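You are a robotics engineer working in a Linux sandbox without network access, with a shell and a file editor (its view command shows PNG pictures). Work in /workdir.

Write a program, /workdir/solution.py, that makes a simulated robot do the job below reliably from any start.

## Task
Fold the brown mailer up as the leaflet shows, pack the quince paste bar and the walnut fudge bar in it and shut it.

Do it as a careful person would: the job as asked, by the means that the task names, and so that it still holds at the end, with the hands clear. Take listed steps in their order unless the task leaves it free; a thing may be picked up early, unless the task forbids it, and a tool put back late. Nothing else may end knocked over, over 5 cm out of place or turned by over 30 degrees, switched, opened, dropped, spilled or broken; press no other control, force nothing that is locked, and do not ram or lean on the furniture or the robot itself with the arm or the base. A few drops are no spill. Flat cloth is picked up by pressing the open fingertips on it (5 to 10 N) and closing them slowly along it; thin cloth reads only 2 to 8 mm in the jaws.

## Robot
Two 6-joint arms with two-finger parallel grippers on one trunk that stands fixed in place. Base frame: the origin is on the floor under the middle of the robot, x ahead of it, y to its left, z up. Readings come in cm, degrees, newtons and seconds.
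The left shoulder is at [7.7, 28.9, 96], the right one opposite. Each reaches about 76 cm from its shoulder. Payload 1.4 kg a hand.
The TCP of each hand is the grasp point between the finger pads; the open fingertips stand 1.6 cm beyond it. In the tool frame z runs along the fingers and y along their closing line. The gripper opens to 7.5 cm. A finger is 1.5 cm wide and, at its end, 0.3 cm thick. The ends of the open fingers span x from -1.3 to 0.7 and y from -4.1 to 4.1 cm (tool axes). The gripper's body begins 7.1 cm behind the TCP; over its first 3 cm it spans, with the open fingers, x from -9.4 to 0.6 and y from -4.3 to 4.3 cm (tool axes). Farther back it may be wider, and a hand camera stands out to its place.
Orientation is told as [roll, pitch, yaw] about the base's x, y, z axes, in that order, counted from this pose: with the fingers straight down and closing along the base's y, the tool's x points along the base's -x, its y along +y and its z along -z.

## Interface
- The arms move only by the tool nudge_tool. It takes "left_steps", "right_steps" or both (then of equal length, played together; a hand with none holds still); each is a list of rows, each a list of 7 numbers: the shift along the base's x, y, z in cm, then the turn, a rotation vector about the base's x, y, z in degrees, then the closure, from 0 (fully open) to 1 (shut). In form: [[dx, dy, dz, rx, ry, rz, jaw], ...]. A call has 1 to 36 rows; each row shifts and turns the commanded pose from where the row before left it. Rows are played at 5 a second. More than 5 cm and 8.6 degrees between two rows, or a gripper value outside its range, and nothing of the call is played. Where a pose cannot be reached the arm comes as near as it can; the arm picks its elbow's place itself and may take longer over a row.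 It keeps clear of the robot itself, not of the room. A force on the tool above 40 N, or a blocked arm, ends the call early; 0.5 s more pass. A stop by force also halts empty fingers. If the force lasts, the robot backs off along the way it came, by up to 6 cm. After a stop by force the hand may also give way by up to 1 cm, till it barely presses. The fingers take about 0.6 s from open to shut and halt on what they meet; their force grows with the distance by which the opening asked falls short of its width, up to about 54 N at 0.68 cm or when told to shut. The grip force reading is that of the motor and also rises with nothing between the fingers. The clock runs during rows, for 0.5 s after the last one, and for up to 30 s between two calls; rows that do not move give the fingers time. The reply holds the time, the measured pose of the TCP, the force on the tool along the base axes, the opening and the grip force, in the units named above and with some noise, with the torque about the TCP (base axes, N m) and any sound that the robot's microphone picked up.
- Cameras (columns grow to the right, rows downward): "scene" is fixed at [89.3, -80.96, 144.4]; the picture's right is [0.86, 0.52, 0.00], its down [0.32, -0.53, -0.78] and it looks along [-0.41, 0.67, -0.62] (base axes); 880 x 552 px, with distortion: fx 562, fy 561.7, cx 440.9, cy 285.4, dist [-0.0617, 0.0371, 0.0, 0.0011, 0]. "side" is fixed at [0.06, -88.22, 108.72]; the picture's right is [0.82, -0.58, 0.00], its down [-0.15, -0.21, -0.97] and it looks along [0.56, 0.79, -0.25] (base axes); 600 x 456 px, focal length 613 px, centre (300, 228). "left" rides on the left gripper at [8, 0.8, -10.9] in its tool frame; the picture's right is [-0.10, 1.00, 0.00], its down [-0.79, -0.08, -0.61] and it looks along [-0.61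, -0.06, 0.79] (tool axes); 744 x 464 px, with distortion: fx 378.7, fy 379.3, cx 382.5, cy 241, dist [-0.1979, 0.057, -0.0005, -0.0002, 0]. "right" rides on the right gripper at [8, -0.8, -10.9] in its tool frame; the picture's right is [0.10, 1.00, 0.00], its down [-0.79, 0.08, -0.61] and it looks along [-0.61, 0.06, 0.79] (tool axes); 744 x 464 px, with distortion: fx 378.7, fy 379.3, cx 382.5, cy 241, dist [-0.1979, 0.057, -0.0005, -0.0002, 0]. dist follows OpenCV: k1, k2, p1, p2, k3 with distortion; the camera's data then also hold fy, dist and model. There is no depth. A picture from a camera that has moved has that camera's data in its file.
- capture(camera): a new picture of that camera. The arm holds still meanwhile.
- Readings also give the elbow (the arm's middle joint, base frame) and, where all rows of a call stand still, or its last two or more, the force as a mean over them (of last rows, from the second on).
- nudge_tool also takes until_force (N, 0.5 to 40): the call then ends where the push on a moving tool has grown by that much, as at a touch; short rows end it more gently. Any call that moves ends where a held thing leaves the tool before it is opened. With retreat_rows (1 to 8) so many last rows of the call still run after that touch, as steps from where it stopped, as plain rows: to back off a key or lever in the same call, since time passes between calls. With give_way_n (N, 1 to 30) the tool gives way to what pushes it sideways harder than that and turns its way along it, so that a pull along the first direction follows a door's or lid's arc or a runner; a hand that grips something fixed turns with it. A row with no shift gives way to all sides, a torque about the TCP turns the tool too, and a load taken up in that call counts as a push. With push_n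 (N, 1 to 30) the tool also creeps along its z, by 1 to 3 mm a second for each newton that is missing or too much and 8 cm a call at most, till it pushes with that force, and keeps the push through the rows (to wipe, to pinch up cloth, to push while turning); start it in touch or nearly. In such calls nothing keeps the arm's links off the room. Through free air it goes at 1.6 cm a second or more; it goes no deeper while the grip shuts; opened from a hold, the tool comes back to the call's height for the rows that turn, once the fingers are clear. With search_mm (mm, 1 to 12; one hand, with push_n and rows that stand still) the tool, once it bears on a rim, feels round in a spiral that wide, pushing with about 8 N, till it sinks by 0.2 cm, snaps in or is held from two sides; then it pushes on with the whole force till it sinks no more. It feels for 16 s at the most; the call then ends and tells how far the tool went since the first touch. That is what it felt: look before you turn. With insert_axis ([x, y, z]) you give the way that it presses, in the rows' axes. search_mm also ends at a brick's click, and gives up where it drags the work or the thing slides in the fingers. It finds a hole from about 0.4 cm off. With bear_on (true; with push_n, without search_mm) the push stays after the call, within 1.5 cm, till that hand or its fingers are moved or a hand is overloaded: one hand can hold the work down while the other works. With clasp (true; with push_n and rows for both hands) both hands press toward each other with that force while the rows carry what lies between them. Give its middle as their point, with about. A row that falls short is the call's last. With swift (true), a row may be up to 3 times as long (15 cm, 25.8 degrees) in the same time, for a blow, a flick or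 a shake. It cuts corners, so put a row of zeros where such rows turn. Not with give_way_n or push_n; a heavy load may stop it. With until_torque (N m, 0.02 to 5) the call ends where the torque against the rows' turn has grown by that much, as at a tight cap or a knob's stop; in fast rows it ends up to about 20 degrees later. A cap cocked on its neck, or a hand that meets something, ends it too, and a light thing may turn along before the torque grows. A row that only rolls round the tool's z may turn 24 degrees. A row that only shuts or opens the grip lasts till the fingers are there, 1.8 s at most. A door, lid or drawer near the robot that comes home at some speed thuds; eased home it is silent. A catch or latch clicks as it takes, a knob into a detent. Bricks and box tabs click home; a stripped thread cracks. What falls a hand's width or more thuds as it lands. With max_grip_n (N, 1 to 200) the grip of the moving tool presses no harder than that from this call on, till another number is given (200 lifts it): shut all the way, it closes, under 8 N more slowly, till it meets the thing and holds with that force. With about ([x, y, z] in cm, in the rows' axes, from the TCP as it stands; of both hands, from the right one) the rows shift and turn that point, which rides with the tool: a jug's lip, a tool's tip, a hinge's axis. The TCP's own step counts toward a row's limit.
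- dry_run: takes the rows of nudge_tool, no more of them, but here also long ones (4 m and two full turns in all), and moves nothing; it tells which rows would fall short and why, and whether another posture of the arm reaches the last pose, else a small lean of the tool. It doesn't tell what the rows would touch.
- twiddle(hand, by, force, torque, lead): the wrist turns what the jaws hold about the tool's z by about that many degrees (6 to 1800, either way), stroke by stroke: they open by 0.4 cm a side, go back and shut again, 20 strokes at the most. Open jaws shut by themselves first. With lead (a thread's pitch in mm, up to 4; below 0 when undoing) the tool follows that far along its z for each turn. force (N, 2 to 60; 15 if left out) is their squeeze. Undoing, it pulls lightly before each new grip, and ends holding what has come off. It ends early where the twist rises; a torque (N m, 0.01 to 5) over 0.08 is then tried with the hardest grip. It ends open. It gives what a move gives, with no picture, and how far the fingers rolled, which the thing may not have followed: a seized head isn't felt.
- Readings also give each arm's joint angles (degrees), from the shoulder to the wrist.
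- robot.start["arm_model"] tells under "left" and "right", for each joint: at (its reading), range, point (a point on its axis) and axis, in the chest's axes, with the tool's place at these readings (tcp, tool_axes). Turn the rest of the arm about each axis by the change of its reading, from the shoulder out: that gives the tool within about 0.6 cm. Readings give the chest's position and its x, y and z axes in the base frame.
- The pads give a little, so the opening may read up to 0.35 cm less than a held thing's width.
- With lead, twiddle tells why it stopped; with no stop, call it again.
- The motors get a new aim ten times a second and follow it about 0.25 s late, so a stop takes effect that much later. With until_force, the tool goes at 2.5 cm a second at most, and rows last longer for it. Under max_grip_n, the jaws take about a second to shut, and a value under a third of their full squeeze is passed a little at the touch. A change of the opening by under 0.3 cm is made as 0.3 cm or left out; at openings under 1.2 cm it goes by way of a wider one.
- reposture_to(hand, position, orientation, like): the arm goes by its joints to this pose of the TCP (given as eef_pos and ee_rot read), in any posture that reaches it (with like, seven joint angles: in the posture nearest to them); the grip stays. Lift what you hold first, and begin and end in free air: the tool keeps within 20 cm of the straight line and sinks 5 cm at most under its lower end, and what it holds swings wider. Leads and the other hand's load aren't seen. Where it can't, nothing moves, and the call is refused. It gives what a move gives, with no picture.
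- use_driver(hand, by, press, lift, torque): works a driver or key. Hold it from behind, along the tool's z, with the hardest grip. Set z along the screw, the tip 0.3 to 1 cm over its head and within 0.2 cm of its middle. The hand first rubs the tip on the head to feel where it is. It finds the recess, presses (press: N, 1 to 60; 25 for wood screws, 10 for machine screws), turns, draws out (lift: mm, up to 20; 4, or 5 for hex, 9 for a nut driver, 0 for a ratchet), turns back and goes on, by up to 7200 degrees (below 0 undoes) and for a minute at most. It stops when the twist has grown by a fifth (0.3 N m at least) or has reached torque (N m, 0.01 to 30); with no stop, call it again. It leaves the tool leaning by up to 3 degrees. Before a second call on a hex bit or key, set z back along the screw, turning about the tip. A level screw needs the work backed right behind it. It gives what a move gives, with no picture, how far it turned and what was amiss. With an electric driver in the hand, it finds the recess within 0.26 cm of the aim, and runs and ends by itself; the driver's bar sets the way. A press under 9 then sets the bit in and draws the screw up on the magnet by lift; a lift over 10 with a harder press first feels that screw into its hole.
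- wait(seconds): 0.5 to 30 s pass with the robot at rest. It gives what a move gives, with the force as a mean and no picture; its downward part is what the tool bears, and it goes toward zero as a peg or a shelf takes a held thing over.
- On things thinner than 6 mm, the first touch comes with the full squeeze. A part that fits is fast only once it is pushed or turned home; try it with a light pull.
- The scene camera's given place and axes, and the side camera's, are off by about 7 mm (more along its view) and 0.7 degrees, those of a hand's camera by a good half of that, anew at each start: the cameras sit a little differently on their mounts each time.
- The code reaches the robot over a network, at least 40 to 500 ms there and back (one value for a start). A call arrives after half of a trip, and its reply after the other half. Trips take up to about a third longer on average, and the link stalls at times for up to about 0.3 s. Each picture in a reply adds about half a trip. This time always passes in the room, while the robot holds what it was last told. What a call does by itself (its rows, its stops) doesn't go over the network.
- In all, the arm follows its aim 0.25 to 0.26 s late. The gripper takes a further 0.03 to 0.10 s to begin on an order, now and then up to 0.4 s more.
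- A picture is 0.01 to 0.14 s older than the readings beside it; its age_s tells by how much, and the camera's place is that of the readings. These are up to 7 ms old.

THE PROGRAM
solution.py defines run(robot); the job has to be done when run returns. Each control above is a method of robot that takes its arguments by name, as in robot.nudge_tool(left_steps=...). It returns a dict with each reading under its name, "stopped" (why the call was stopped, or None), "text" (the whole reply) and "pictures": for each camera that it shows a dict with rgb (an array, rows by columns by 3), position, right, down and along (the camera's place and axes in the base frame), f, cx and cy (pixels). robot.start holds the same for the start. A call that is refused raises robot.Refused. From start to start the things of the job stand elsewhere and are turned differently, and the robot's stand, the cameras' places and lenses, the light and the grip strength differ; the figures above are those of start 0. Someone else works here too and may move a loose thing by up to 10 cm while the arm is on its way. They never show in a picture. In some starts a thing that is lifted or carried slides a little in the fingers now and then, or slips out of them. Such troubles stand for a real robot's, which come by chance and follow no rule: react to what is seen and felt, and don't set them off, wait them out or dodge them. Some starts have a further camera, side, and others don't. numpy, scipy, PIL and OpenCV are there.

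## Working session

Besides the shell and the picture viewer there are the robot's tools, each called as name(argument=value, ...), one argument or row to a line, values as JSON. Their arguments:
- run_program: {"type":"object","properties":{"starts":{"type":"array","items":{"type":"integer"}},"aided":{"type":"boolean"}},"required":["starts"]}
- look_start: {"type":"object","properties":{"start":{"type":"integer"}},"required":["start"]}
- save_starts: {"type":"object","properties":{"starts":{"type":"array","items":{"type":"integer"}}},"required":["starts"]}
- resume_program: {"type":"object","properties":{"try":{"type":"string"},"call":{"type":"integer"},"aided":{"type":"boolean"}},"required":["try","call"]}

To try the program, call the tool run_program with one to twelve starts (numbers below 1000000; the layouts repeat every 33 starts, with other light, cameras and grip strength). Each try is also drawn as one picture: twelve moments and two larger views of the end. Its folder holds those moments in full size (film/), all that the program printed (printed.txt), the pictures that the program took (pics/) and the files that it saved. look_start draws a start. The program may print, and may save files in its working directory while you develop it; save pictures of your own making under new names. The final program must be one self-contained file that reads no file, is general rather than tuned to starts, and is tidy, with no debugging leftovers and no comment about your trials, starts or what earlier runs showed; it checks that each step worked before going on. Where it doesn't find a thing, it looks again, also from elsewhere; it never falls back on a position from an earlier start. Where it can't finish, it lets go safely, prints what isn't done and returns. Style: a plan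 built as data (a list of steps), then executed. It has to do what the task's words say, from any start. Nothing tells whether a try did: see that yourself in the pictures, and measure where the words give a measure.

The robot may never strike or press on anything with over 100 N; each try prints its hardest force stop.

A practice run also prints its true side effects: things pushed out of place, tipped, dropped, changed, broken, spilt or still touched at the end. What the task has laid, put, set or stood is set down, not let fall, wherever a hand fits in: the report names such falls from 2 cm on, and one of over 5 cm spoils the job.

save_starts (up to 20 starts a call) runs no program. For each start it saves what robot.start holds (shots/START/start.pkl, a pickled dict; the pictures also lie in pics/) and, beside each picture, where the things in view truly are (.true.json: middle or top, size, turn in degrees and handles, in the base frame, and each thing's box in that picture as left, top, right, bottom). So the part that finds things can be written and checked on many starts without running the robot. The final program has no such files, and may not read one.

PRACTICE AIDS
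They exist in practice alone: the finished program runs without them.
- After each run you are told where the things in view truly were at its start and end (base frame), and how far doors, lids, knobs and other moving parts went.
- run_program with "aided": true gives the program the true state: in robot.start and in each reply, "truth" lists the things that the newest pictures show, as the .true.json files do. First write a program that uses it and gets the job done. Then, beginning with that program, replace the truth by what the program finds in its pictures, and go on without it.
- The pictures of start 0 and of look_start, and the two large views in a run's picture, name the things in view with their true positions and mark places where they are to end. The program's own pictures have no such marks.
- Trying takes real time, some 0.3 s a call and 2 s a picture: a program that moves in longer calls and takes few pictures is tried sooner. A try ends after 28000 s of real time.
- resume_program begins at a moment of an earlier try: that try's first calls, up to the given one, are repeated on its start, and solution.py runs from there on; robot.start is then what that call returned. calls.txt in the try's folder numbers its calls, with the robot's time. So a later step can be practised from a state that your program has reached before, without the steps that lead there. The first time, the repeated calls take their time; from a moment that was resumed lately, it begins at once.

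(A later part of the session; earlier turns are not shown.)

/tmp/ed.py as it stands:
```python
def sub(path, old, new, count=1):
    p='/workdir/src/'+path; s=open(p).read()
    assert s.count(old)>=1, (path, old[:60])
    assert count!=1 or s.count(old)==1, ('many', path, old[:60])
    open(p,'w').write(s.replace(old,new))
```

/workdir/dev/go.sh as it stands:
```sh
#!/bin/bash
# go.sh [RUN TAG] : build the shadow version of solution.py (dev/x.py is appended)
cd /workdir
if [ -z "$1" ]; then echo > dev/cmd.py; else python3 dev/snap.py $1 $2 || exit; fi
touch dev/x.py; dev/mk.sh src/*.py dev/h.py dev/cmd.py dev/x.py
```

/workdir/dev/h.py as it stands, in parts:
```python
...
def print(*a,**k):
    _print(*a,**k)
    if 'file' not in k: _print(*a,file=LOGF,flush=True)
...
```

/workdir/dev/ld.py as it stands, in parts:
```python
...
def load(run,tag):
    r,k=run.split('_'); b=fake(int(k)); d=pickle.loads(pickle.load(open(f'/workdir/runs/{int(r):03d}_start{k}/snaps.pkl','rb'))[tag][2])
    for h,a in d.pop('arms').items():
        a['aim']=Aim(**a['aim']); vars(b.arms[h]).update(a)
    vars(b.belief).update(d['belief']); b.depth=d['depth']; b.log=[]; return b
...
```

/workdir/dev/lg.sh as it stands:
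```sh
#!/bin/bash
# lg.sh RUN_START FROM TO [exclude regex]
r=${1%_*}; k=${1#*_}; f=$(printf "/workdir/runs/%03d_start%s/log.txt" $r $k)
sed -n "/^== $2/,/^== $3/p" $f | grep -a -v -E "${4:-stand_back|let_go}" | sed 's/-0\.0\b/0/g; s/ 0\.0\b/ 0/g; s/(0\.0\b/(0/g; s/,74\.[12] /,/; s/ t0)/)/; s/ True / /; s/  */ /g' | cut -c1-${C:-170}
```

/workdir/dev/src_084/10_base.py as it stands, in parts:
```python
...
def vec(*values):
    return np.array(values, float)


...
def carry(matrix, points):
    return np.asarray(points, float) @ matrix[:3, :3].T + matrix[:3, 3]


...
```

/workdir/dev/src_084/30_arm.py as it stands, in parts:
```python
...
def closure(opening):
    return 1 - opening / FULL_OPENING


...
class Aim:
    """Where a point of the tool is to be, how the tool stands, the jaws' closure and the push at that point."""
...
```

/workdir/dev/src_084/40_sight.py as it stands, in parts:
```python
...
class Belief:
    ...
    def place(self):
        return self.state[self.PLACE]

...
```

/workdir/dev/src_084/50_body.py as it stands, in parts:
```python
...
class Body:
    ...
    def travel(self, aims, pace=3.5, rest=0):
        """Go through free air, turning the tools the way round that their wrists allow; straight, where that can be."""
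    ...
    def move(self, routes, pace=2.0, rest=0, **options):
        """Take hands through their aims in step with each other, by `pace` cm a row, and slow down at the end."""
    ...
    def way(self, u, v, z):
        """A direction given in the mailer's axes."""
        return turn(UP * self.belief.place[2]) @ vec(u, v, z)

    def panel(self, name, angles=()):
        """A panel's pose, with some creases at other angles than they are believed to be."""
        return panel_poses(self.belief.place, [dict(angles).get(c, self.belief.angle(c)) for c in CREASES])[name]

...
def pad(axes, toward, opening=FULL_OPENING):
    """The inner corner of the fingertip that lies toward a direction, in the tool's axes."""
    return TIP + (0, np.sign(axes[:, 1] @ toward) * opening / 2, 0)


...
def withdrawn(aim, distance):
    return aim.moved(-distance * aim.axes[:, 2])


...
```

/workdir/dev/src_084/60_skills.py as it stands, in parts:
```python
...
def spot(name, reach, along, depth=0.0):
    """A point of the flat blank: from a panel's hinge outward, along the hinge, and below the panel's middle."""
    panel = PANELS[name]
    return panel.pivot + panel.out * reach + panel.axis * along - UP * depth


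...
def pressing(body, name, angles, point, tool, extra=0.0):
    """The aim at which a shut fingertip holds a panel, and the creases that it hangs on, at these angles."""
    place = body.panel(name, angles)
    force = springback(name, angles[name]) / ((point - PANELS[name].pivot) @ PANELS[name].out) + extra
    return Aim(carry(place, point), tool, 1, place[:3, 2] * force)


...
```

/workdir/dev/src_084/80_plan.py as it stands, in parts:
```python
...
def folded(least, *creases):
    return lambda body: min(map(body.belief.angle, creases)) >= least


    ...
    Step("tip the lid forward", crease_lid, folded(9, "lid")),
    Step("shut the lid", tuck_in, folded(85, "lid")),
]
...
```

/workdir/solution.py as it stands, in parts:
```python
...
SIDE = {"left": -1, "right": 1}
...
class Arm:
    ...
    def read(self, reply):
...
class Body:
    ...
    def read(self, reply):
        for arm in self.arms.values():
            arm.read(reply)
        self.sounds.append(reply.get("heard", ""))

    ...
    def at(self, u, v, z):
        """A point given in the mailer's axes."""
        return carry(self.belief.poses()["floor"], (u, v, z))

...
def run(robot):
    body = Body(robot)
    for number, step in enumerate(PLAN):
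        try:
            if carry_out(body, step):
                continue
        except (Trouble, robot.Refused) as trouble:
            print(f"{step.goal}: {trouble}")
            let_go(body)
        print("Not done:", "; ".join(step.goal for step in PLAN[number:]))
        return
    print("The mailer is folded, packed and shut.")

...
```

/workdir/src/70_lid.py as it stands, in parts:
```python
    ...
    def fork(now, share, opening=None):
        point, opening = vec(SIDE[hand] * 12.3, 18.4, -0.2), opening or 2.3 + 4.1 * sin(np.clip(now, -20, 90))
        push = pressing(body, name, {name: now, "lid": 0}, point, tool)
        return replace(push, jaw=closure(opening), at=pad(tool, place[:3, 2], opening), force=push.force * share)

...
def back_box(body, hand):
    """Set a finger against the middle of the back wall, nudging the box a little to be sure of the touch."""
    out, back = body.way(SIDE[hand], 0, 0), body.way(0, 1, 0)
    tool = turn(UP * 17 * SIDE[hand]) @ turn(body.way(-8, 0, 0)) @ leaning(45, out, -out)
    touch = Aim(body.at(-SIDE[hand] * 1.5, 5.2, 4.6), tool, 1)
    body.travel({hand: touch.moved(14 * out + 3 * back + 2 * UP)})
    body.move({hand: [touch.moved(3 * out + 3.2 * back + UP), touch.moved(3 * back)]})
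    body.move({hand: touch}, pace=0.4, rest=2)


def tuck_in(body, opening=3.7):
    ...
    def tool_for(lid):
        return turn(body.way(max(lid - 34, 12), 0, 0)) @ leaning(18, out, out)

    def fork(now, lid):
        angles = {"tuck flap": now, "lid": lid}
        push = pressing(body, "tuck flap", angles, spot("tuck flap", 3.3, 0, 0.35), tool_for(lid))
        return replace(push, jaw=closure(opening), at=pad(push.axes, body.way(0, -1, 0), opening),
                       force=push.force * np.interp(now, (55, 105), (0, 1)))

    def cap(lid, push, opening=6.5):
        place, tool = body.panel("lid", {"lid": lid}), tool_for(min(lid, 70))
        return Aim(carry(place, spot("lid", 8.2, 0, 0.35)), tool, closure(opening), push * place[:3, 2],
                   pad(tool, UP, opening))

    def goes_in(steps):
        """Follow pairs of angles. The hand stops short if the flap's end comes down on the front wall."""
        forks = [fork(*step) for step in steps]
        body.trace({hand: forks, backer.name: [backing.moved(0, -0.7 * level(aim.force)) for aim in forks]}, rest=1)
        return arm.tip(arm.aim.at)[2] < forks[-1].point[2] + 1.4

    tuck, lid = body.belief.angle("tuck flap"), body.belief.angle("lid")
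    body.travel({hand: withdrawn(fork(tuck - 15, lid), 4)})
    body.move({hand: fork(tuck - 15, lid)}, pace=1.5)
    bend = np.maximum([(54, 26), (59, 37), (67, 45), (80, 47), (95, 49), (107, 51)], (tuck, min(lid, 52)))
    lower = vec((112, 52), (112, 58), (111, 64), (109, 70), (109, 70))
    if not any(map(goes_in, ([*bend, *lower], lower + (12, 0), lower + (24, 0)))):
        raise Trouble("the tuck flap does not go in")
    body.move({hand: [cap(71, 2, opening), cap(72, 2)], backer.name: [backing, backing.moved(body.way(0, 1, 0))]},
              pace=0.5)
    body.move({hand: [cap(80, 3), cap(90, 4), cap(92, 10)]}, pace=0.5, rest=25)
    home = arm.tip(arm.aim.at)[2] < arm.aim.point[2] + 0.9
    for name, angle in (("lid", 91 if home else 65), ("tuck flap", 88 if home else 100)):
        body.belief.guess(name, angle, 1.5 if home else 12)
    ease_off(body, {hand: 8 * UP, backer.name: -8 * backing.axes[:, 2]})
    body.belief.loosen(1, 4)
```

resume_program(
  try="084_start160",
  call=492,
  aided=true,
)

```text
start 160: the program ran to its end; ended at 1100 s after 78 calls; force stops 0; side effects: none; picture: runs/087_start160/film.png
truly, at the start (base frame, cm): brown mailer middle [32.5, 0.9, 74.1], turned -91.0 degrees; quince paste bar middle [41.3, 28.5, 74.9], turned -173.0 degrees; brown mailer inside top [32.9, 0.9, 74.3], turned -91.0 degrees; walnut fudge bar middle [27.5, -36.7, 74.8], turned -40.0 degrees; brown mailer left outer wall middle [32.8, 13.3, 74.1], turned to -0.0 degrees (shut 90.0, open 0.0); brown mailer left wall top middle [32.9, 16.7, 74.1], turned to 0.0 degrees (shut 90.0, open 0.0); brown mailer left front ear middle [24.2, 12.6, 74.1], turned to -0.0 degrees (shut 90.0, open 0.0); brown mailer left back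 ear middle [41.3, 12.3, 74.1], turned to 0.0 degrees (shut 90.0, open 0.0); brown mailer front wall middle [23.9, 1.1, 74.1], turned to 0.0 degrees (shut 90.0, open 0.0); brown mailer left inner wall middle [32.9, 20.1, 74.1], turned to 0.0 degrees (shut 90.0, open 0.0); brown mailer right wall top middle [32.2, -14.8, 74.1], turned to 0.0 degrees (shut 90.0, open 0.0); brown mailer right outer wall middle [32.3, -11.5, 74.1], turned to -0.0 degrees (shut 90.0, open 0.0); brown mailer right inner wall middle [32.1, -18.2, 74.1], turned to 0.0 degrees (shut 90.0, open 0.0); brown mailer back wall middle [41.3, 0.8, 74.1], turned to -0.0 degrees (shut 90.0, open 0.0); brown mailer right front ear middle [23.7, -10.4, 74.1], turned to -0.0 degrees (shut 90.0, open 0.0); brown mailer right back ear middle [40.9, -10.7, 74.1], turned to 0.0 degrees (shut 90.0, open 0.0)
truly, at the end (base frame, cm): brown mailer middle [40.8, -0.5, 74.1], turned -94.0 degrees; quince paste bar middle [40.8, -2.0, 75.2], turned 89.0 degrees; walnut fudge bar middle [41.8, 1.3, 77.0], turned 88.0 degrees; brown mailer right lid wing middle [40.0, -8.7, 81.6], turned to 88.7 degrees (shut 90.0, open 0.0); brown mailer right wall top middle [40.3, -9.5, 80.2], turned to 91.3 degrees (shut 90.0, open 0.0); brown mailer left lid wing middle [41.0, 7.8, 81.6], turned to 88.1 degrees (shut 90.0, open 0.0); brown mailer tuck flap middle [34.8, -0.1, 85.6], turned to 55.3 degrees (shut 90.0, open 0.0); brown mailer left wall top middle [41.4, 8.5, 80.2], turned to 92.1 degrees (shut 90.0, open 0.0); brown mailer right outer wall middle [40.2, -9.8, 77.2], turned to 89.6 degrees (shut 90.0, open 0.0); brown mailer left outer wall middle [41.4, 8.9, 77.2], turned to 89.6 degrees (shut 90.0, open 0.0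); brown mailer left inner wall middle [41.4, 8.1, 77.2], turned to 87.3 degrees (shut 90.0, open 0.0); brown mailer lid middle [41.8, -0.5, 83.4], turned to 53.9 degrees (shut 90.0, open 0.0); brown mailer front wall middle [35.2, -0.1, 77.2], turned to 91.0 degrees (shut 90.0, open 0.0); brown mailer back wall middle [46.4, -0.8, 77.2], turned to 91.2 degrees (shut 90.0, open 0.0)
truly, parts that move: brown mailer left outer wall turns from 90 (shut) to 0 (open) degrees: -0 at the start, -0 to 89.6 on the way, 89.6 at the end; brown mailer left wall top turns from 90 (shut) to 0 (open) degrees: 0 at the start, 0 to 93 on the way, 92.1 at the end; brown mailer left front ear turns from 90 (shut) to 0 (open) degrees: -0 at the start, -0 to -0 on the way, -0 at the end; brown mailer left back ear turns from 90 (shut) to 0 (open) degrees: 0 at the start, 0 to 0 on the way, 0 at the end; brown mailer front wall turns from 90 (shut) to 0 (open) degrees: 0 at the start, 0 to 91.3 on the way, 91 at the end; brown mailer left inner wall turns from 90 (shut) to 0 (open) degrees: 0 at the start, 0 to 87.3 on the way, 87.3 at the end; brown mailer right wall top turns from 90 (shut) to 0 (open) degrees: 0 at the start, 0 to 92.8 on the way, 91.3 at the end; brown mailer right outer wall turns from 90 (shut) to 0 (open) degrees: -0 at the start, -0 to 89.6 on the way, 89.6 at the end
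Not done: shut the lid
END 18.3 call 570 t1100 cpu5 pics 21 M(40.8,-0.5,74.1 y-94 t0) err(0.4 -0.0 0.5) fwall=85/91
tries 18.2 18.3
```

```bash
cd /workdir && C=150 dev/lg.sh 87_160 18.1 18.2 "stand_back|bar " | tail -n +3 | head -40
```

```text
 497 back_box r(-1.3 8.6 4.4) 
 498 back_box r(-1.2 5.6 4.0)e(0.3 0.4 -0.6) 
 look#0 501 slr 329/339 err(0.4 0 0.6) Ltop=90/93 Lin=90/86 Rtop=89/93 | 
 502 tuck_in l(-1.1 -0.6 23.0) 
 503 tuck_in l(0.2 0.1 19.1) 
 504 goes_in l(0.2 -2.2 17.1) r(-1.0 6.0 4.0) lid=25 tuck=55
 505 goes_in l(0.2 -4.2 15.1) r(-1.1 5.8 3.7) lid=36 tuck=60
 506 goes_in l(0.2 -5.5 13.0) r(-1.1 5.6 3.6) lid=47 tuck=65
 507 goes_in l(0.1 -5.6 11.9) r(-1.2 5.6 4.3) lid=51 tuck=72
 508 goes_in l(0 -5.1 10.7)F(-1 -4 5) r(-1.3 5.6 4.5)e(-0.1 -0.2 0.5) lid=54 tuck=91
 509 goes_in l(0 -5.0 10.1) r(-1.3 5.7 4.3) lid=57 tuck=94
 510 goes_in l(0 -5.2 9.3) r(-1.3 5.7 4.3) lid=61
 511 goes_in l(0 -5.5 8.1) r(-1.3 5.8 4.0) lid=67
 512 goes_in l(0 -5.9 6.9) r(-1.2 5.9 4.0) lid=73 tuck=87
 513 goes_in l(0 -5.9 6.7) r(-1.2 5.8 3.8) 
 514 tuck_in l(-0.1 -2.8 8.4)e(-0.1 -0.6 -0.6) r(-1.2 7.0 4.1) lid=78 tuck=66 M(39.9,0.0,y-94)
 515 tuck_in l(-0.2 -2.7 7.4)e(-0.2 0 1.2)F(-2 -5 19) fwall=91 lid=86 tuck=60 Lwing=89
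 516 ease_off l(-0.2 -2.7 15.3) r(4.1 9.7 9.4) lid=53 tuck=54
 look#1 520 slr 831/837 err(0.4 -0.1 0.6) fwall=86/91 | 
== 18.2 shut the lid call 520 t1004 M(39.9,0.0,y-94) err(0.4 -0.1 0.6) fwall=86/91
```

```bash
cd /workdir && python3 - <<'E'
exec(open('/tmp/ed.py').read())
sub('70_lid.py','body.at(-SIDE[hand] * 1.5, 5.2, 4.6)','body.at(-SIDE[hand] * 1.5, 5, 4.6)')
E
dev/go.sh 84_160 18.1 && sed -i 's/(\[\*bend, \*lower\], lower + (12, 0), lower + (24, 0))/([*bend, *(lower + (18, 0))],)/' solution.py && sed -i 's/^    print("The mailer is folded, packed and shut.")/    body.wait(30); body.look(); print("The mailer is folded, packed and shut.")/' solution.py && grep -n "lower + (18" solution.py
```

```text
084_start160 492
1829:    if not any(map(goes_in, ([*bend, *(lower + (18, 0))],))):
```

resume_program(
  try="084_start160",
  call=492,
  aided=true,
)

```text
start 160: the program ran to its end; ended at 1107 s after 90 calls; force stops 0; side effects: none; picture: runs/088_start160/film.png
truly, at the start (base frame, cm): brown mailer middle [32.5, 0.9, 74.1], turned -91.0 degrees; quince paste bar middle [41.3, 28.5, 74.9], turned -173.0 degrees; brown mailer inside top [32.9, 0.9, 74.3], turned -91.0 degrees; walnut fudge bar middle [27.5, -36.7, 74.8], turned -40.0 degrees; brown mailer left outer wall middle [32.8, 13.3, 74.1], turned to -0.0 degrees (shut 90.0, open 0.0); brown mailer left wall top middle [32.9, 16.7, 74.1], turned to 0.0 degrees (shut 90.0, open 0.0); brown mailer left front ear middle [24.2, 12.6, 74.1], turned to -0.0 degrees (shut 90.0, open 0.0); brown mailer left back ear middle [41.3, 12.3, 74.1], turned to 0.0 degrees (shut 90.0, open 0.0); brown mailer front wall middle [23.9, 1.1, 74.1], turned to 0.0 degrees (shut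 90.0, open 0.0); brown mailer left inner wall middle [32.9, 20.1, 74.1], turned to 0.0 degrees (shut 90.0, open 0.0); brown mailer right wall top middle [32.2, -14.8, 74.1], turned to 0.0 degrees (shut 90.0, open 0.0); brown mailer right outer wall middle [32.3, -11.5, 74.1], turned to -0.0 degrees (shut 90.0, open 0.0); brown mailer right inner wall middle [32.1, -18.2, 74.1], turned to 0.0 degrees (shut 90.0, open 0.0); brown mailer back wall middle [41.3, 0.8, 74.1], turned to -0.0 degrees (shut 90.0, open 0.0); brown mailer right front ear middle [23.7, -10.4, 74.1], turned to -0.0 degrees (shut 90.0, open 0.0); brown mailer right back ear middle [40.9, -10.7, 74.1], turned to 0.0 degrees (shut 90.0, open 0.0)
truly, at the end (base frame, cm): brown mailer middle [35.0, -1.4, 74.1], turned -91.0 degrees; quince paste bar middle [35.8, -1.2, 75.2], turned 88.0 degrees; walnut fudge bar middle [35.2, -1.9, 77.0], turned 90.0 degrees; brown mailer right lid wing middle [35.7, -9.7, 84.0], turned to 88.5 degrees (shut 90.0, open 0.0); brown mailer left lid wing middle [36.0, 6.9, 84.0], turned to 87.4 degrees (shut 90.0, open 0.0); brown mailer right wall top middle [34.8, -10.4, 80.2], turned to 92.8 degrees (shut 90.0, open 0.0); brown mailer tuck flap middle [32.6, -1.4, 88.8], turned to 82.7 degrees (shut 90.0, open 0.0); brown mailer left wall top middle [35.1, 7.6, 80.2], turned to 92.9 degrees (shut 90.0, open 0.0); brown mailer right outer wall middle [34.8, -10.8, 77.2], turned to 89.6 degrees (shut 90.0, open 0.0); brown mailer right inner wall middle [34.8, -10.0, 77.2], turned to 86.5 degrees (shut 90.0, open 0.0); brown mailer lid middle [37.8, -1.5, 85.0], turned to 28.4 degrees (shut 90.0, open 0.0); brown mailer left outer wall middle [35.1, 8.0, 77.2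], turned to 89.6 degrees (shut 90.0, open 0.0); brown mailer left inner wall middle [35.1, 7.2, 77.2], turned to 86.4 degrees (shut 90.0, open 0.0); brown mailer front wall middle [29.3, -1.3, 77.2], turned to 89.5 degrees (shut 90.0, open 0.0); brown mailer back wall middle [40.6, -1.5, 77.2], turned to 91.1 degrees (shut 90.0, open 0.0)
truly, parts that move: brown mailer left outer wall turns from 90 (shut) to 0 (open) degrees: -0 at the start, -0 to 89.6 on the way, 89.6 at the end; brown mailer left wall top turns from 90 (shut) to 0 (open) degrees: 0 at the start, 0 to 93 on the way, 92.9 at the end; brown mailer left front ear turns from 90 (shut) to 0 (open) degrees: -0 at the start, -0 to -0 on the way, -0 at the end; brown mailer left back ear turns from 90 (shut) to 0 (open) degrees: 0 at the start, 0 to 0 on the way, 0 at the end; brown mailer front wall turns from 90 (shut) to 0 (open) degrees: 0 at the start, 0 to 89.5 on the way, 89.5 at the end; brown mailer left inner wall turns from 90 (shut) to 0 (open) degrees: 0 at the start, 0 to 86.4 on the way, 86.4 at the end; brown mailer right wall top turns from 90 (shut) to 0 (open) degrees: 0 at the start, 0 to 92.8 on the way, 92.8 at the end; brown mailer right outer wall turns from 90 (shut) to 0 (open) degrees: -0 at the start, -0 to 89.6 on the way, 89.6 at the end
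shut the lid: the tuck flap does not go in
shut the lid: the tuck flap does not go in
shut the lid: the tuck flap does not go in
Not done: shut the lid
END 18.3 call 582 t1107 cpu6 pics 21 M(35.0,-1.4,74.1 y-91 t0) err(0.4 -0.1 -0.1) Ltop=90/93 Lin=90/86 Rtop=89/93 Rwing=84/88
tries 18.2 18.3
```

```bash
cd /workdir && C=150 dev/lg.sh 88_160 18.1 18.2 "stand_back|bar " | tail -n +3 | head -40; python3 - <<'E'
import pickle
pics,fits=pickle.load(open('/workdir/runs/088_start160/looks.pkl','rb'))
for p in pics:
    if p['camera']=='scene': T=p['truth']; print(p['call'],[(k[13:],T[k]['now']) for k in T if k.endswith(('lid','tuck flap','front wall','back wall'))])
E
```

```text
 497 back_box r(-1.4 8.5 4.6) 
 498 back_box r(-1.2 5.4 4.0)e(0.3 0.4 -0.6) 
 look#0 501 slr 329/339 err(0.4 0 0.1) Ltop=90/93 Lin=90/86 Rtop=89/93 | 
 502 tuck_in l(-1.2 -0.7 22.9)F(-3 -4 -4) 
 503 tuck_in l(0.1 0.1 19.2) 
 504 goes_in l(0.1 -2.3 17.1) r(-1.0 5.9 4.0) lid=25 tuck=56
 505 goes_in l(0.2 -4.2 15.0) r(-1.2 5.6 3.7) lid=36 tuck=62
 506 goes_in l(0.2 -5.5 12.9) r(-1.2 5.6 3.7) lid=47 tuck=66
 507 goes_in l(0 -5.7 11.9) r(-1.2 5.4 3.8)F(-1 6 -1) lid=50 tuck=73 M(39.3,-0.2,y-93)
 508 goes_in l(0 -5.2 10.8)F(-1 -5 6) r(-1.2 5.4 4.1) lid=54 tuck=91
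 509 goes_in l(0 -3.8 10.2)e(0 0.7 0.2)F(2 -4 4) r(-1.2 5.5 4.2) tuck=121
 510 goes_in l(0.1 0.1 11.5)e(0.1 3.5 2.0) r(-1.3 5.4 4.3) lid=24 tuck=149
 511 goes_in l(0.6 -2.1 10.0)e(0.6 1.6 1.4) r(-1.4 4.3 4.1)e(-0.2 -1.3 0.1) lid=32 tuck=142 M(38.3,-0.2,y-91)
 512 goes_in l(0.5 -2.9 9.3)e(0.5 1.0 1.7) r(-1.3 4.5 3.6)e(-0.1 -1.1 -0.4) lid=38 M(37.9,0.1,y-90)
 513 goes_in l(0.3 -3.6 8.7)e(0.3 0.6 2.2) r(-1.4 5.3 4.0) lid=43 M(37.5,0.4,y-88)
 514 goes_in l(0.2 -3.4 8.7)e(0.2 0.7 2.1) r(-1.3 5.5 4.0) 
shut the lid: the tuck flap does not go in
 515 let_go l(-0.1 -2.2 10.1) 
 516 let_go r(-1.4 5.6 4.0) 
 517 let_go l(-0.1 -2.0 10.3) lid=31 tuck=83
 518 let_go l(-3.3 -9.5 16.2) lid=28
 519 let_go r(-1.4 5.7 4.0) 
 520 let_go r(4.5 11.4 9.4)e(-0.2 1.7 -1.4) 
 look#1 524 slr 852/845 err(0.4 -0.1 0.4) Ltop=90/93 Lin=90/86 Rtop=89/93 | 
== 18.2 shut the lid call 524 t1005 M(37.5,0.4,y-88) err(0.4 -0.1 0.4) Ltop=90/93 Lin=90/86 Rtop=89/93
493 [('tuck flap', 50.3), ('lid', 15.0), ('front wall', 89.5), ('back wall', 90.9)]
499 [('tuck flap', 50.3), ('lid', 15.0), ('front wall', 89.5), ('back wall', 90.9)]
522 [('tuck flap', 82.6), ('lid', 28.5), ('front wall', 89.5), ('back wall', 91.2)]
528 [('tuck flap', 82.6), ('lid', 28.4), ('front wall', 89.5), ('back wall', 91.2)]
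551 [('tuck flap', 82.7), ('lid', 28.4), ('front wall', 89.5), ('back wall', 91.1)]
557 [('tuck flap', 82.7), ('lid', 28.3), ('front wall', 89.5), ('back wall', 91.1)]
580 [('tuck flap', 82.7), ('lid', 28.4), ('front wall', 89.5), ('back wall', 91.1)]
```

```bash
cd /workdir && python3 - <<'E'
exec(open('/tmp/ed.py').read())
sub('70_lid.py','''        angles = {"tuck flap": now, "lid": lid}
        push = pressing(body, "tuck flap", angles, spot("tuck flap", 3.3, 0, 0.35), tool_for(lid))
        return replace(push, jaw=closure(opening), at=pad(push.axes, body.way(0, -1, 0), opening),
                       force=push.force * np.interp(now, (55, 105), (0, 1)))
''','''        place, tool = body.panel("tuck flap", {"tuck flap": now, "lid": lid}), tool_for(lid)
        return Aim(carry(place, spot("tuck flap", 3.3, 0, 0.35)), tool, closure(opening),
                   np.interp(now, (55, 95), (0, 4.7)) * place[:3, 2], pad(tool, body.way(0, -1, 0), opening))
''')
sub('70_lid.py','''    bend = np.maximum([(54, 26), (59, 37), (67, 45), (80, 47), (95, 49), (107, 51)], (tuck, min(lid, 52)))
    lower = vec((112, 52), (112, 58), (111, 64), (109, 70), (109, 70))
    if not any(map(goes_in, ([*bend, *lower], lower + (12, 0), lower + (24, 0)))):
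''','''    bend = np.maximum([(54, 26), (59, 37), (67, 45), (80, 47), (91, 49), (99, 51), (105, 52)], (tuck, min(lid, 52)))
    lower = vec((110, 52), (114, 52), (114, 52), (114, 58), (112, 64), (109, 70), (109, 70))
    if not (goes_in([*bend, *lower]) or goes_in(lower + (8, 0))):
''')
E
dev/go.sh 84_160 18.1
```

```text
084_start160 492
```

resume_program(
  try="084_start160",
  call=492,
  aided=true,
)

```text
start 160: the program ran to its end; ended at 1009 s after 32 calls; force stops 0; side effects: none; picture: runs/089_start160/film.png
truly, at the start (base frame, cm): brown mailer middle [32.5, 0.9, 74.1], turned -91.0 degrees; quince paste bar middle [41.3, 28.5, 74.9], turned -173.0 degrees; brown mailer inside top [32.9, 0.9, 74.3], turned -91.0 degrees; walnut fudge bar middle [27.5, -36.7, 74.8], turned -40.0 degrees; brown mailer left outer wall middle [32.8, 13.3, 74.1], turned to -0.0 degrees (shut 90.0, open 0.0); brown mailer left wall top middle [32.9, 16.7, 74.1], turned to 0.0 degrees (shut 90.0, open 0.0); brown mailer left front ear middle [24.2, 12.6, 74.1], turned to -0.0 degrees (shut 90.0, open 0.0); brown mailer left back ear middle [41.3, 12.3, 74.1], turned to 0.0 degrees (shut 90.0, open 0.0); brown mailer front wall middle [23.9, 1.1, 74.1], turned to 0.0 degrees (shut 90.0, open 0.0); brown mailer left inner wall middle [32.9, 20.1, 74.1], turned to 0.0 degrees (shut 90.0, open 0.0); brown mailer right wall top middle [32.2, -14.8, 74.1], turned to 0.0 degrees (shut 90.0, open 0.0); brown mailer right outer wall middle [32.3, -11.5, 74.1], turned to -0.0 degrees (shut 90.0, open 0.0); brown mailer right inner wall middle [32.1, -18.2, 74.1], turned to 0.0 degrees (shut 90.0, open 0.0); brown mailer back wall middle [41.3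, 0.8, 74.1], turned to -0.0 degrees (shut 90.0, open 0.0); brown mailer right front ear middle [23.7, -10.4, 74.1], turned to -0.0 degrees (shut 90.0, open 0.0); brown mailer right back ear middle [40.9, -10.7, 74.1], turned to 0.0 degrees (shut 90.0, open 0.0)
truly, at the end (base frame, cm): brown mailer middle [39.3, -0.3, 74.1], turned -94.0 degrees; walnut fudge bar middle [39.3, -1.0, 77.0], turned 87.0 degrees; brown mailer right wall top middle [38.6, -9.3, 80.2], turned to 92.8 degrees (shut 90.0, open 0.0); brown mailer left wall top middle [40.0, 8.7, 80.2], turned to 93.0 degrees (shut 90.0, open 0.0); brown mailer right outer wall middle [38.6, -9.7, 77.2], turned to 89.6 degrees (shut 90.0, open 0.0); brown mailer right lid wing middle [38.8, -8.6, 77.8], turned to 89.0 degrees (shut 90.0, open 0.0); brown mailer right inner wall middle [38.6, -9.0, 77.2], turned to 86.5 degrees (shut 90.0, open 0.0); brown mailer left outer wall middle [40.0, 9.0, 77.2], turned to 89.6 degrees (shut 90.0, open 0.0); brown mailer left lid wing middle [40.0, 7.9, 77.8], turned to 89.0 degrees (shut 90.0, open 0.0); brown mailer left inner wall middle [40.0, 8.3, 77.2], turned to 86.4 degrees (shut 90.0, open 0.0); brown mailer lid middle [39.4, -0.3, 80.0], turned to 91.5 degrees (shut 90.0, open 0.0); brown mailer front wall middle [33.6, 0.1, 77.2], turned to 89.3 degrees (shut 90.0, open 0.0); brown mailer tuck flap middle [33.9, 0.1, 77.1], turned to 88.1 degrees (shut 90.0, open 0.0); brown mailer back wall middle [44.9, -0.8, 77.2], turned to 90.9 degrees (shut 90.0, open 0.0)
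truly, parts that move: brown mailer left outer wall turns from 90 (shut) to 0 (open) degrees: -0 at the start, -0 to 89.6 on the way, 89.6 at the end; brown mailer left wall top turns from 90 (shut) to 0 (open) degrees: 0 at the start, 0 to 93 on the way, 93 at the end; brown mailer left front ear turns from 90 (shut) to 0 (open) degrees: -0 at the start, -0 to -0 on the way, -0 at the end; brown mailer left back ear turns from 90 (shut) to 0 (open) degrees: 0 at the start, 0 to 0 on the way, 0 at the end; brown mailer front wall turns from 90 (shut) to 0 (open) degrees: 0 at the start, 0 to 89.5 on the way, 89.3 at the end; brown mailer left inner wall turns from 90 (shut) to 0 (open) degrees: 0 at the start, 0 to 86.4 on the way, 86.4 at the end; brown mailer right wall top turns from 90 (shut) to 0 (open) degrees: 0 at the start, 0 to 92.8 on the way, 92.8 at the end; brown mailer right outer wall turns from 90 (shut) to 0 (open) degrees: -0 at the start, -0 to 89.6 on the way, 89.6 at the end
The mailer is folded, packed and shut.
END 18.1 call 524 t1009 cpu2 pics 9 M(39.3,-0.3,74.1 y-94 t0) err(0.4 -0.0 -0.2) lid=87/92 Ltop=90/93 Lin=90/86 Rtop=89/93
tries
```

```bash
cd /workdir && C=150 dev/lg.sh 89_160 18.1 18.2 "stand_back|bar " | tail -n +3 | head -40
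```

```text
 497 back_box r(-1.4 8.5 4.5)F(0 -5 0) 
 498 back_box r(-1.2 5.4 4.0)e(0.3 0.4 -0.6) 
 look#0 501 slr 333/354 err(0.4 0 0) Ltop=90/93 Lin=90/86 Rtop=89/93 | 
 502 tuck_in l(-1.3 -0.8 22.9)F(-4 -4 -4) 
 503 tuck_in l(0.1 0.1 19.1) 
 504 goes_in l(0.1 -2.3 17.1) r(-1.0 5.9 3.9) lid=25 tuck=56
 505 goes_in l(0.1 -4.3 15.0) r(-1.2 5.6 3.7) lid=37 tuck=61
 506 goes_in l(0.1 -5.6 12.9) r(-1.2 5.4 3.7) lid=47 tuck=66 M(39.3,-0.2,y-93)
 507 goes_in l(0 -5.6 12.1) r(-1.2 5.4 4.1) lid=50 tuck=73
 508 goes_in l(0 -5.4 10.9)F(1 -3 4) r(-1.3 5.4 4.3) lid=54 tuck=86
 509 goes_in l(0 -5.0 10.2)F(0 -4 4) r(-1.3 5.5 4.3) lid=56 tuck=96
 510 goes_in l(0.1 -4.6 9.9) r(-1.4 5.6 4.2) tuck=107
 511 goes_in l(0.1 -4.3 9.9)F(1 -4 4) r(-1.4 5.8 4.1) tuck=108 M(39.7,-0.3,y-93)
 512 goes_in l(0 -4.1 9.9)F(0 -4 3) r(-1.4 5.8 4.1)F(-2 5 1) tuck=112
 513 goes_in l(0.1 -4.1 9.8)F(0 -4 3) r(-1.4 5.8 4.1)F(-2 9 -0) 
 514 goes_in l(0 -4.2 8.9) r(-1.3 5.8 4.1)F(-2 8 -1) lid=61 tuck=116
 515 goes_in l(0.1 -4.4 7.9)e(0.1 0.4 0.3) r(-1.3 5.8 4.1)F(-3 8 1) lid=64
 516 goes_in l(0.2 -4.6 7.2)e(0.2 0.5 0.7) r(-1.2 5.7 4.1)F(-2 6 0) lid=68
 517 goes_in l(0.2 -4.8 6.9)e(0.2 0.4 0.4) r(-1.2 5.6 4.1)F(-1 6 1) lid=69 M(39.4,-0.3,y-94)
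 518 tuck_in l(-0.1 -2.2 9.1) r(-1.1 6.8 4.1) lid=72 tuck=103
 519 tuck_in l(-0.2 -2.6 6.5)F(-1 -1 13) lid=92 tuck=88 Lwing=89
 520 ease_off l(-0.4 -2.7 14.3) r(4.2 9.6 9.2)e(0.2 0.2 -0.5) 
 look#1 524 slr 917/914 err(0.4 0 -0.2) lid=87/92 Ltop=90/93 Lin=90/86 Rtop=89/93 | 
The mailer is folded, packed and shut.
END 18.1 call 524 t1009 cpu2 pics 9 M(39.3,-0.3,y-94) err(0.4 0 -0.2) lid=87/92 Ltop=90/93 Lin=90/86 Rtop=89/93
tries 
```

```bash
cd /workdir && python3 - <<'E'
exec(open('/tmp/ed.py').read())
sub('70_lid.py','''    body.travel({hand: withdrawn(fork(tuck - 15, lid), 4)})
    body.move({hand: fork(tuck - 15, lid)}, pace=1.5)
    bend = np.maximum([(54, 26), (59, 37), (67, 45), (80, 47), (91, 49), (99, 51), (105, 52)], (tuck, min(lid, 52)))
    lower = vec((110, 52), (114, 52), (114, 52), (114, 58), (112, 64), (109, 70), (109, 70))
    if not (goes_in([*bend, *lower]) or goes_in(lower + (8, 0))):
''','''    first = fork(tuck - 15, lid) if lid < 72 else cap(71, 0, opening)
    body.travel({hand: withdrawn(first, 4)})
    body.move({hand: first}, pace=1.5)
    bend = np.maximum([(54, 26), (59, 37), (67, 45), (80, 47), (91, 49), (99, 51), (105, 52)], (tuck, min(lid, 52)))
    lower = vec((110, 52), (114, 52), (114, 52), (114, 58), (112, 64), (109, 70), (109, 70))
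    if not (lid >= 72 or goes_in([*bend, *lower]) or goes_in(lower + (8, 0))):
''')
sub('80_plan.py','folded(85, "lid")','folded(84, "lid")')
E
for f in runs/08[2349]_start*/log.txt; do sed -n '/^== 18.1/,$p' $f | grep -a "tuck_in" | grep -a "lid=9" | grep -a -o "^ *[0-9]* tuck_in [lr]([^)]*)" | sed 's/.* //' | tr -d ')\n'; echo -n " "; done; echo; C=160 dev/lg.sh 84_147 5.1 6.1 | head -90
```

```text
6.4 6.5  6.4 6.3 6.3 6.3 6.4 6.4 6.5 6.4   6.6 6.3 6.6 6.4 6.5 6.4 6.5 6.4 6.5 6.4 6.2 6.5 6.4 6.4 6.4 6.4 6.3 6.4 6.4 6.5 6.4  6.5 6.5 
== 5.1 raise the back wall call 107 t174 M(38.2,8.9,y180) err(0.3 -0.1 -0.6) 
 108 raise_back_wall l(-0.1 -6.1 13.0) r(-0.3 31.9 11.9) 
 109 raise_back_wall l(0.1 10.0 9.2) 
 110 hold_down l(3.0 16.0 1.1) 
 111 hold_down l(2.9 15.9 0.6)e(-0.1 -0.6 0.3)F(0 -3 21) 
 112 meet_edge r(2.8 29.6 7.0) 
 113 meet_edge r(2.8 29.4 0.6) 
 114 meet_edge r(2.9 28.1 0.1)F(-0 9 2) l(3.0 15.9 0.6)e(0 -0.6 0.3)F(1 -7 21) 
 115 wedge_up r(2.8 28.2 0.5) l(2.9 15.9 0.6)e(-0.1 -0.6 0.3)F(-1 -5 22) tuck=5
 116 wedge_up r(3.3 27.2 3.7)e(0.3 0.5 -0.3) l(2.9 15.9 0.6)e(-0.1 -0.6 0.3)F(2 -4 21) tuck=40
 117 wedge_up r(3.0 33.8 7.0) l(3.0 15.9 0.6)e(0 -0.6 0.3)F(-1 -3 23) tuck=19
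 look#13 120 slr 350/368 err(0.2 -0.2 -0.6) | 
 121 ease_off l(2.8 15.5 8.5) 
 122 hold_down l(3.3 -0.5 0.9) 
 123 hold_down l(3.2 -0.7 0.4)e(0.2 -0.7 0.1)F(1 -3 24) fwall=64
 124 slip_under r(2.7 29.8 0.2) 
 125 slip_under r(3.3 26.7 0.5)e(0.3 -0.6 0.2) 
 126 slip_under r(3.2 26.1 0.3) 
 127 slip_under r(3.0 25.3 0.3) bwall=2 lid=2 tuck=20
 129 raise_back_wall r(3.0 2.5 18.2) bwall=92 lid=9
 130 raise_back_wall r(3.0 19.5 19.5) bwall=44 lid=1
 131 raise_back_wall r(3.0 22.3 3.0) 
 132 raise_back_wall r(3.2 14.2 2.8) 
 133 overfold_wall r(2.4 8.3 4.2)e(-0.6 -1.1 1.4) bwall=58
 134 overfold_wall r(3.4 8.5 3.7) bwall=56
 135 overfold_wall r(3.2 7.8 3.9)e(0.2 0.2 -0.5) bwall=60
 136 overfold_wall r(3.1 6.7 4.1)e(0.1 0.3 -0.5) bwall=75
 137 overfold_wall r(2.7 5.0 4.5) bwall=97
 138 overfold_wall r(3.1 4.0 3.7)e(0.1 0.3 -0.6) bwall=114
 139 overfold_wall r(3.1 4.0 3.7)e(0.1 0.3 -0.7) 
 141 overfold_wall r(3.1 8.9 3.3) bwall=61
 142 ease_off r(3.4 13.9 3.9) l(3.3 -3.8 9.4) fwall=62
 143 raise_back_wall r(3.0 28.0 9.3) 
 look#14 147 slr 839/954 err(0.3 0 -0.2) fwall=66/62 bwall=48/61 lid=19/1 | 
== 5.2 raise the back wall call 147 t265 M(38.2,8.9,y180) err(0.3 0 -0.2) fwall=66/62 bwall=48/61 lid=19/1
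 148 raise_back_wall l(-0.1 -6.0 13.1) r(-0.2 32.0 11.8) 
 149 hold_down l(3.4 -0.6 0.7)e(0.4 -0.2 -0.2) 
 150 hold_down l(3.4 -0.7 0.5)e(0.4 -0.7 0.2)F(0 -4 23) 
 151 raise_back_wall r(3.1 22.2 3.0) 
 152 raise_back_wall r(3.3 14.1 2.7) 
 153 overfold_wall r(2.6 8.3 4.2)e(-0.4 -1.1 1.4) 
 154 overfold_wall r(3.2 8.4 3.9) 
 155 overfold_wall r(3.0 7.4 4.4) bwall=70
 156 overfold_wall r(2.9 6.5 4.5) bwall=81
 157 overfold_wall r(3.1 5.4 3.6)e(0.1 0.6 -1.1) bwall=96
 158 overfold_wall r(3.1 4.1 3.5)e(0.1 0.4 -0.9)F(2 5 3) bwall=116
 159 overfold_wall r(3.2 4.1 3.5)e(0.2 0.4 -0.8) 
 161 overfold_wall r(3.1 9.0 3.3) bwall=64 tuck=19
 162 ease_off r(3.4 14.0 3.8)e(0.2 0 -0.4) l(3.6 -3.9 9.5) 
 163 raise_back_wall r(3.1 27.9 9.2) 
 look#15 167 slr 909/1214 err(0.3 0 -0.3) bwall=48/64 tuck=-1/19 | 
== 5.3 raise the back wall call 167 t305 M(38.2,8.9,y180) err(0.3 0 -0.3) bwall=48/64 tuck=-1/19
 168 raise_back_wall l(0 -6.0 13.1) r(-0.3 32.0 11.9) 
 169 hold_down l(3.6 -0.5 0.7)e(0.6 -0.1 -0.2) 
 170 hold_down l(3.5 -0.6 0.4)e(0.5 -0.6 0.1)F(1 -2 22) 
 171 raise_back_wall r(3.2 22.2 3.1) 
 172 raise_back_wall r(3.3 14.2 2.7) 
 173 overfold_wall r(2.4 8.3 4.2)e(-0.6 -1.1 1.4) 
 174 overfold_wall r(3.3 8.4 3.7) 
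 175 overfold_wall r(3.2 7.6 4.1) bwall=66
 176 overfold_wall r(3.0 6.6 4.4) bwall=80
 177 overfold_wall r(2.8 5.0 4.4) bwall=100
 178 overfold_wall r(3.1 4.2 3.6)e(0.1 0.5 -0.7) bwall=115
 179 overfold_wall r(3.1 4.1 3.6)e(0.1 0.4 -0.7) 
 181 overfold_wall r(3.2 9.0 3.2) bwall=64
 182 ease_off r(3.4 14.1 3.8) l(3.4 -3.6 9.5) 
 183 raise_back_wall r(3.1 28.0 8.9) 
 look#16 187 slr 756/852 err(0.3 -0.1 -0.1) bwall=56/64 lid=16/0 tuck=-0/19 | 
== 6.1 stand both walls upright call 187 t345 M(38.2,8.9,y180) err(0.3 -0.1 -0.1) bwall=56/64 lid=16/0 tuck=-0/19
```

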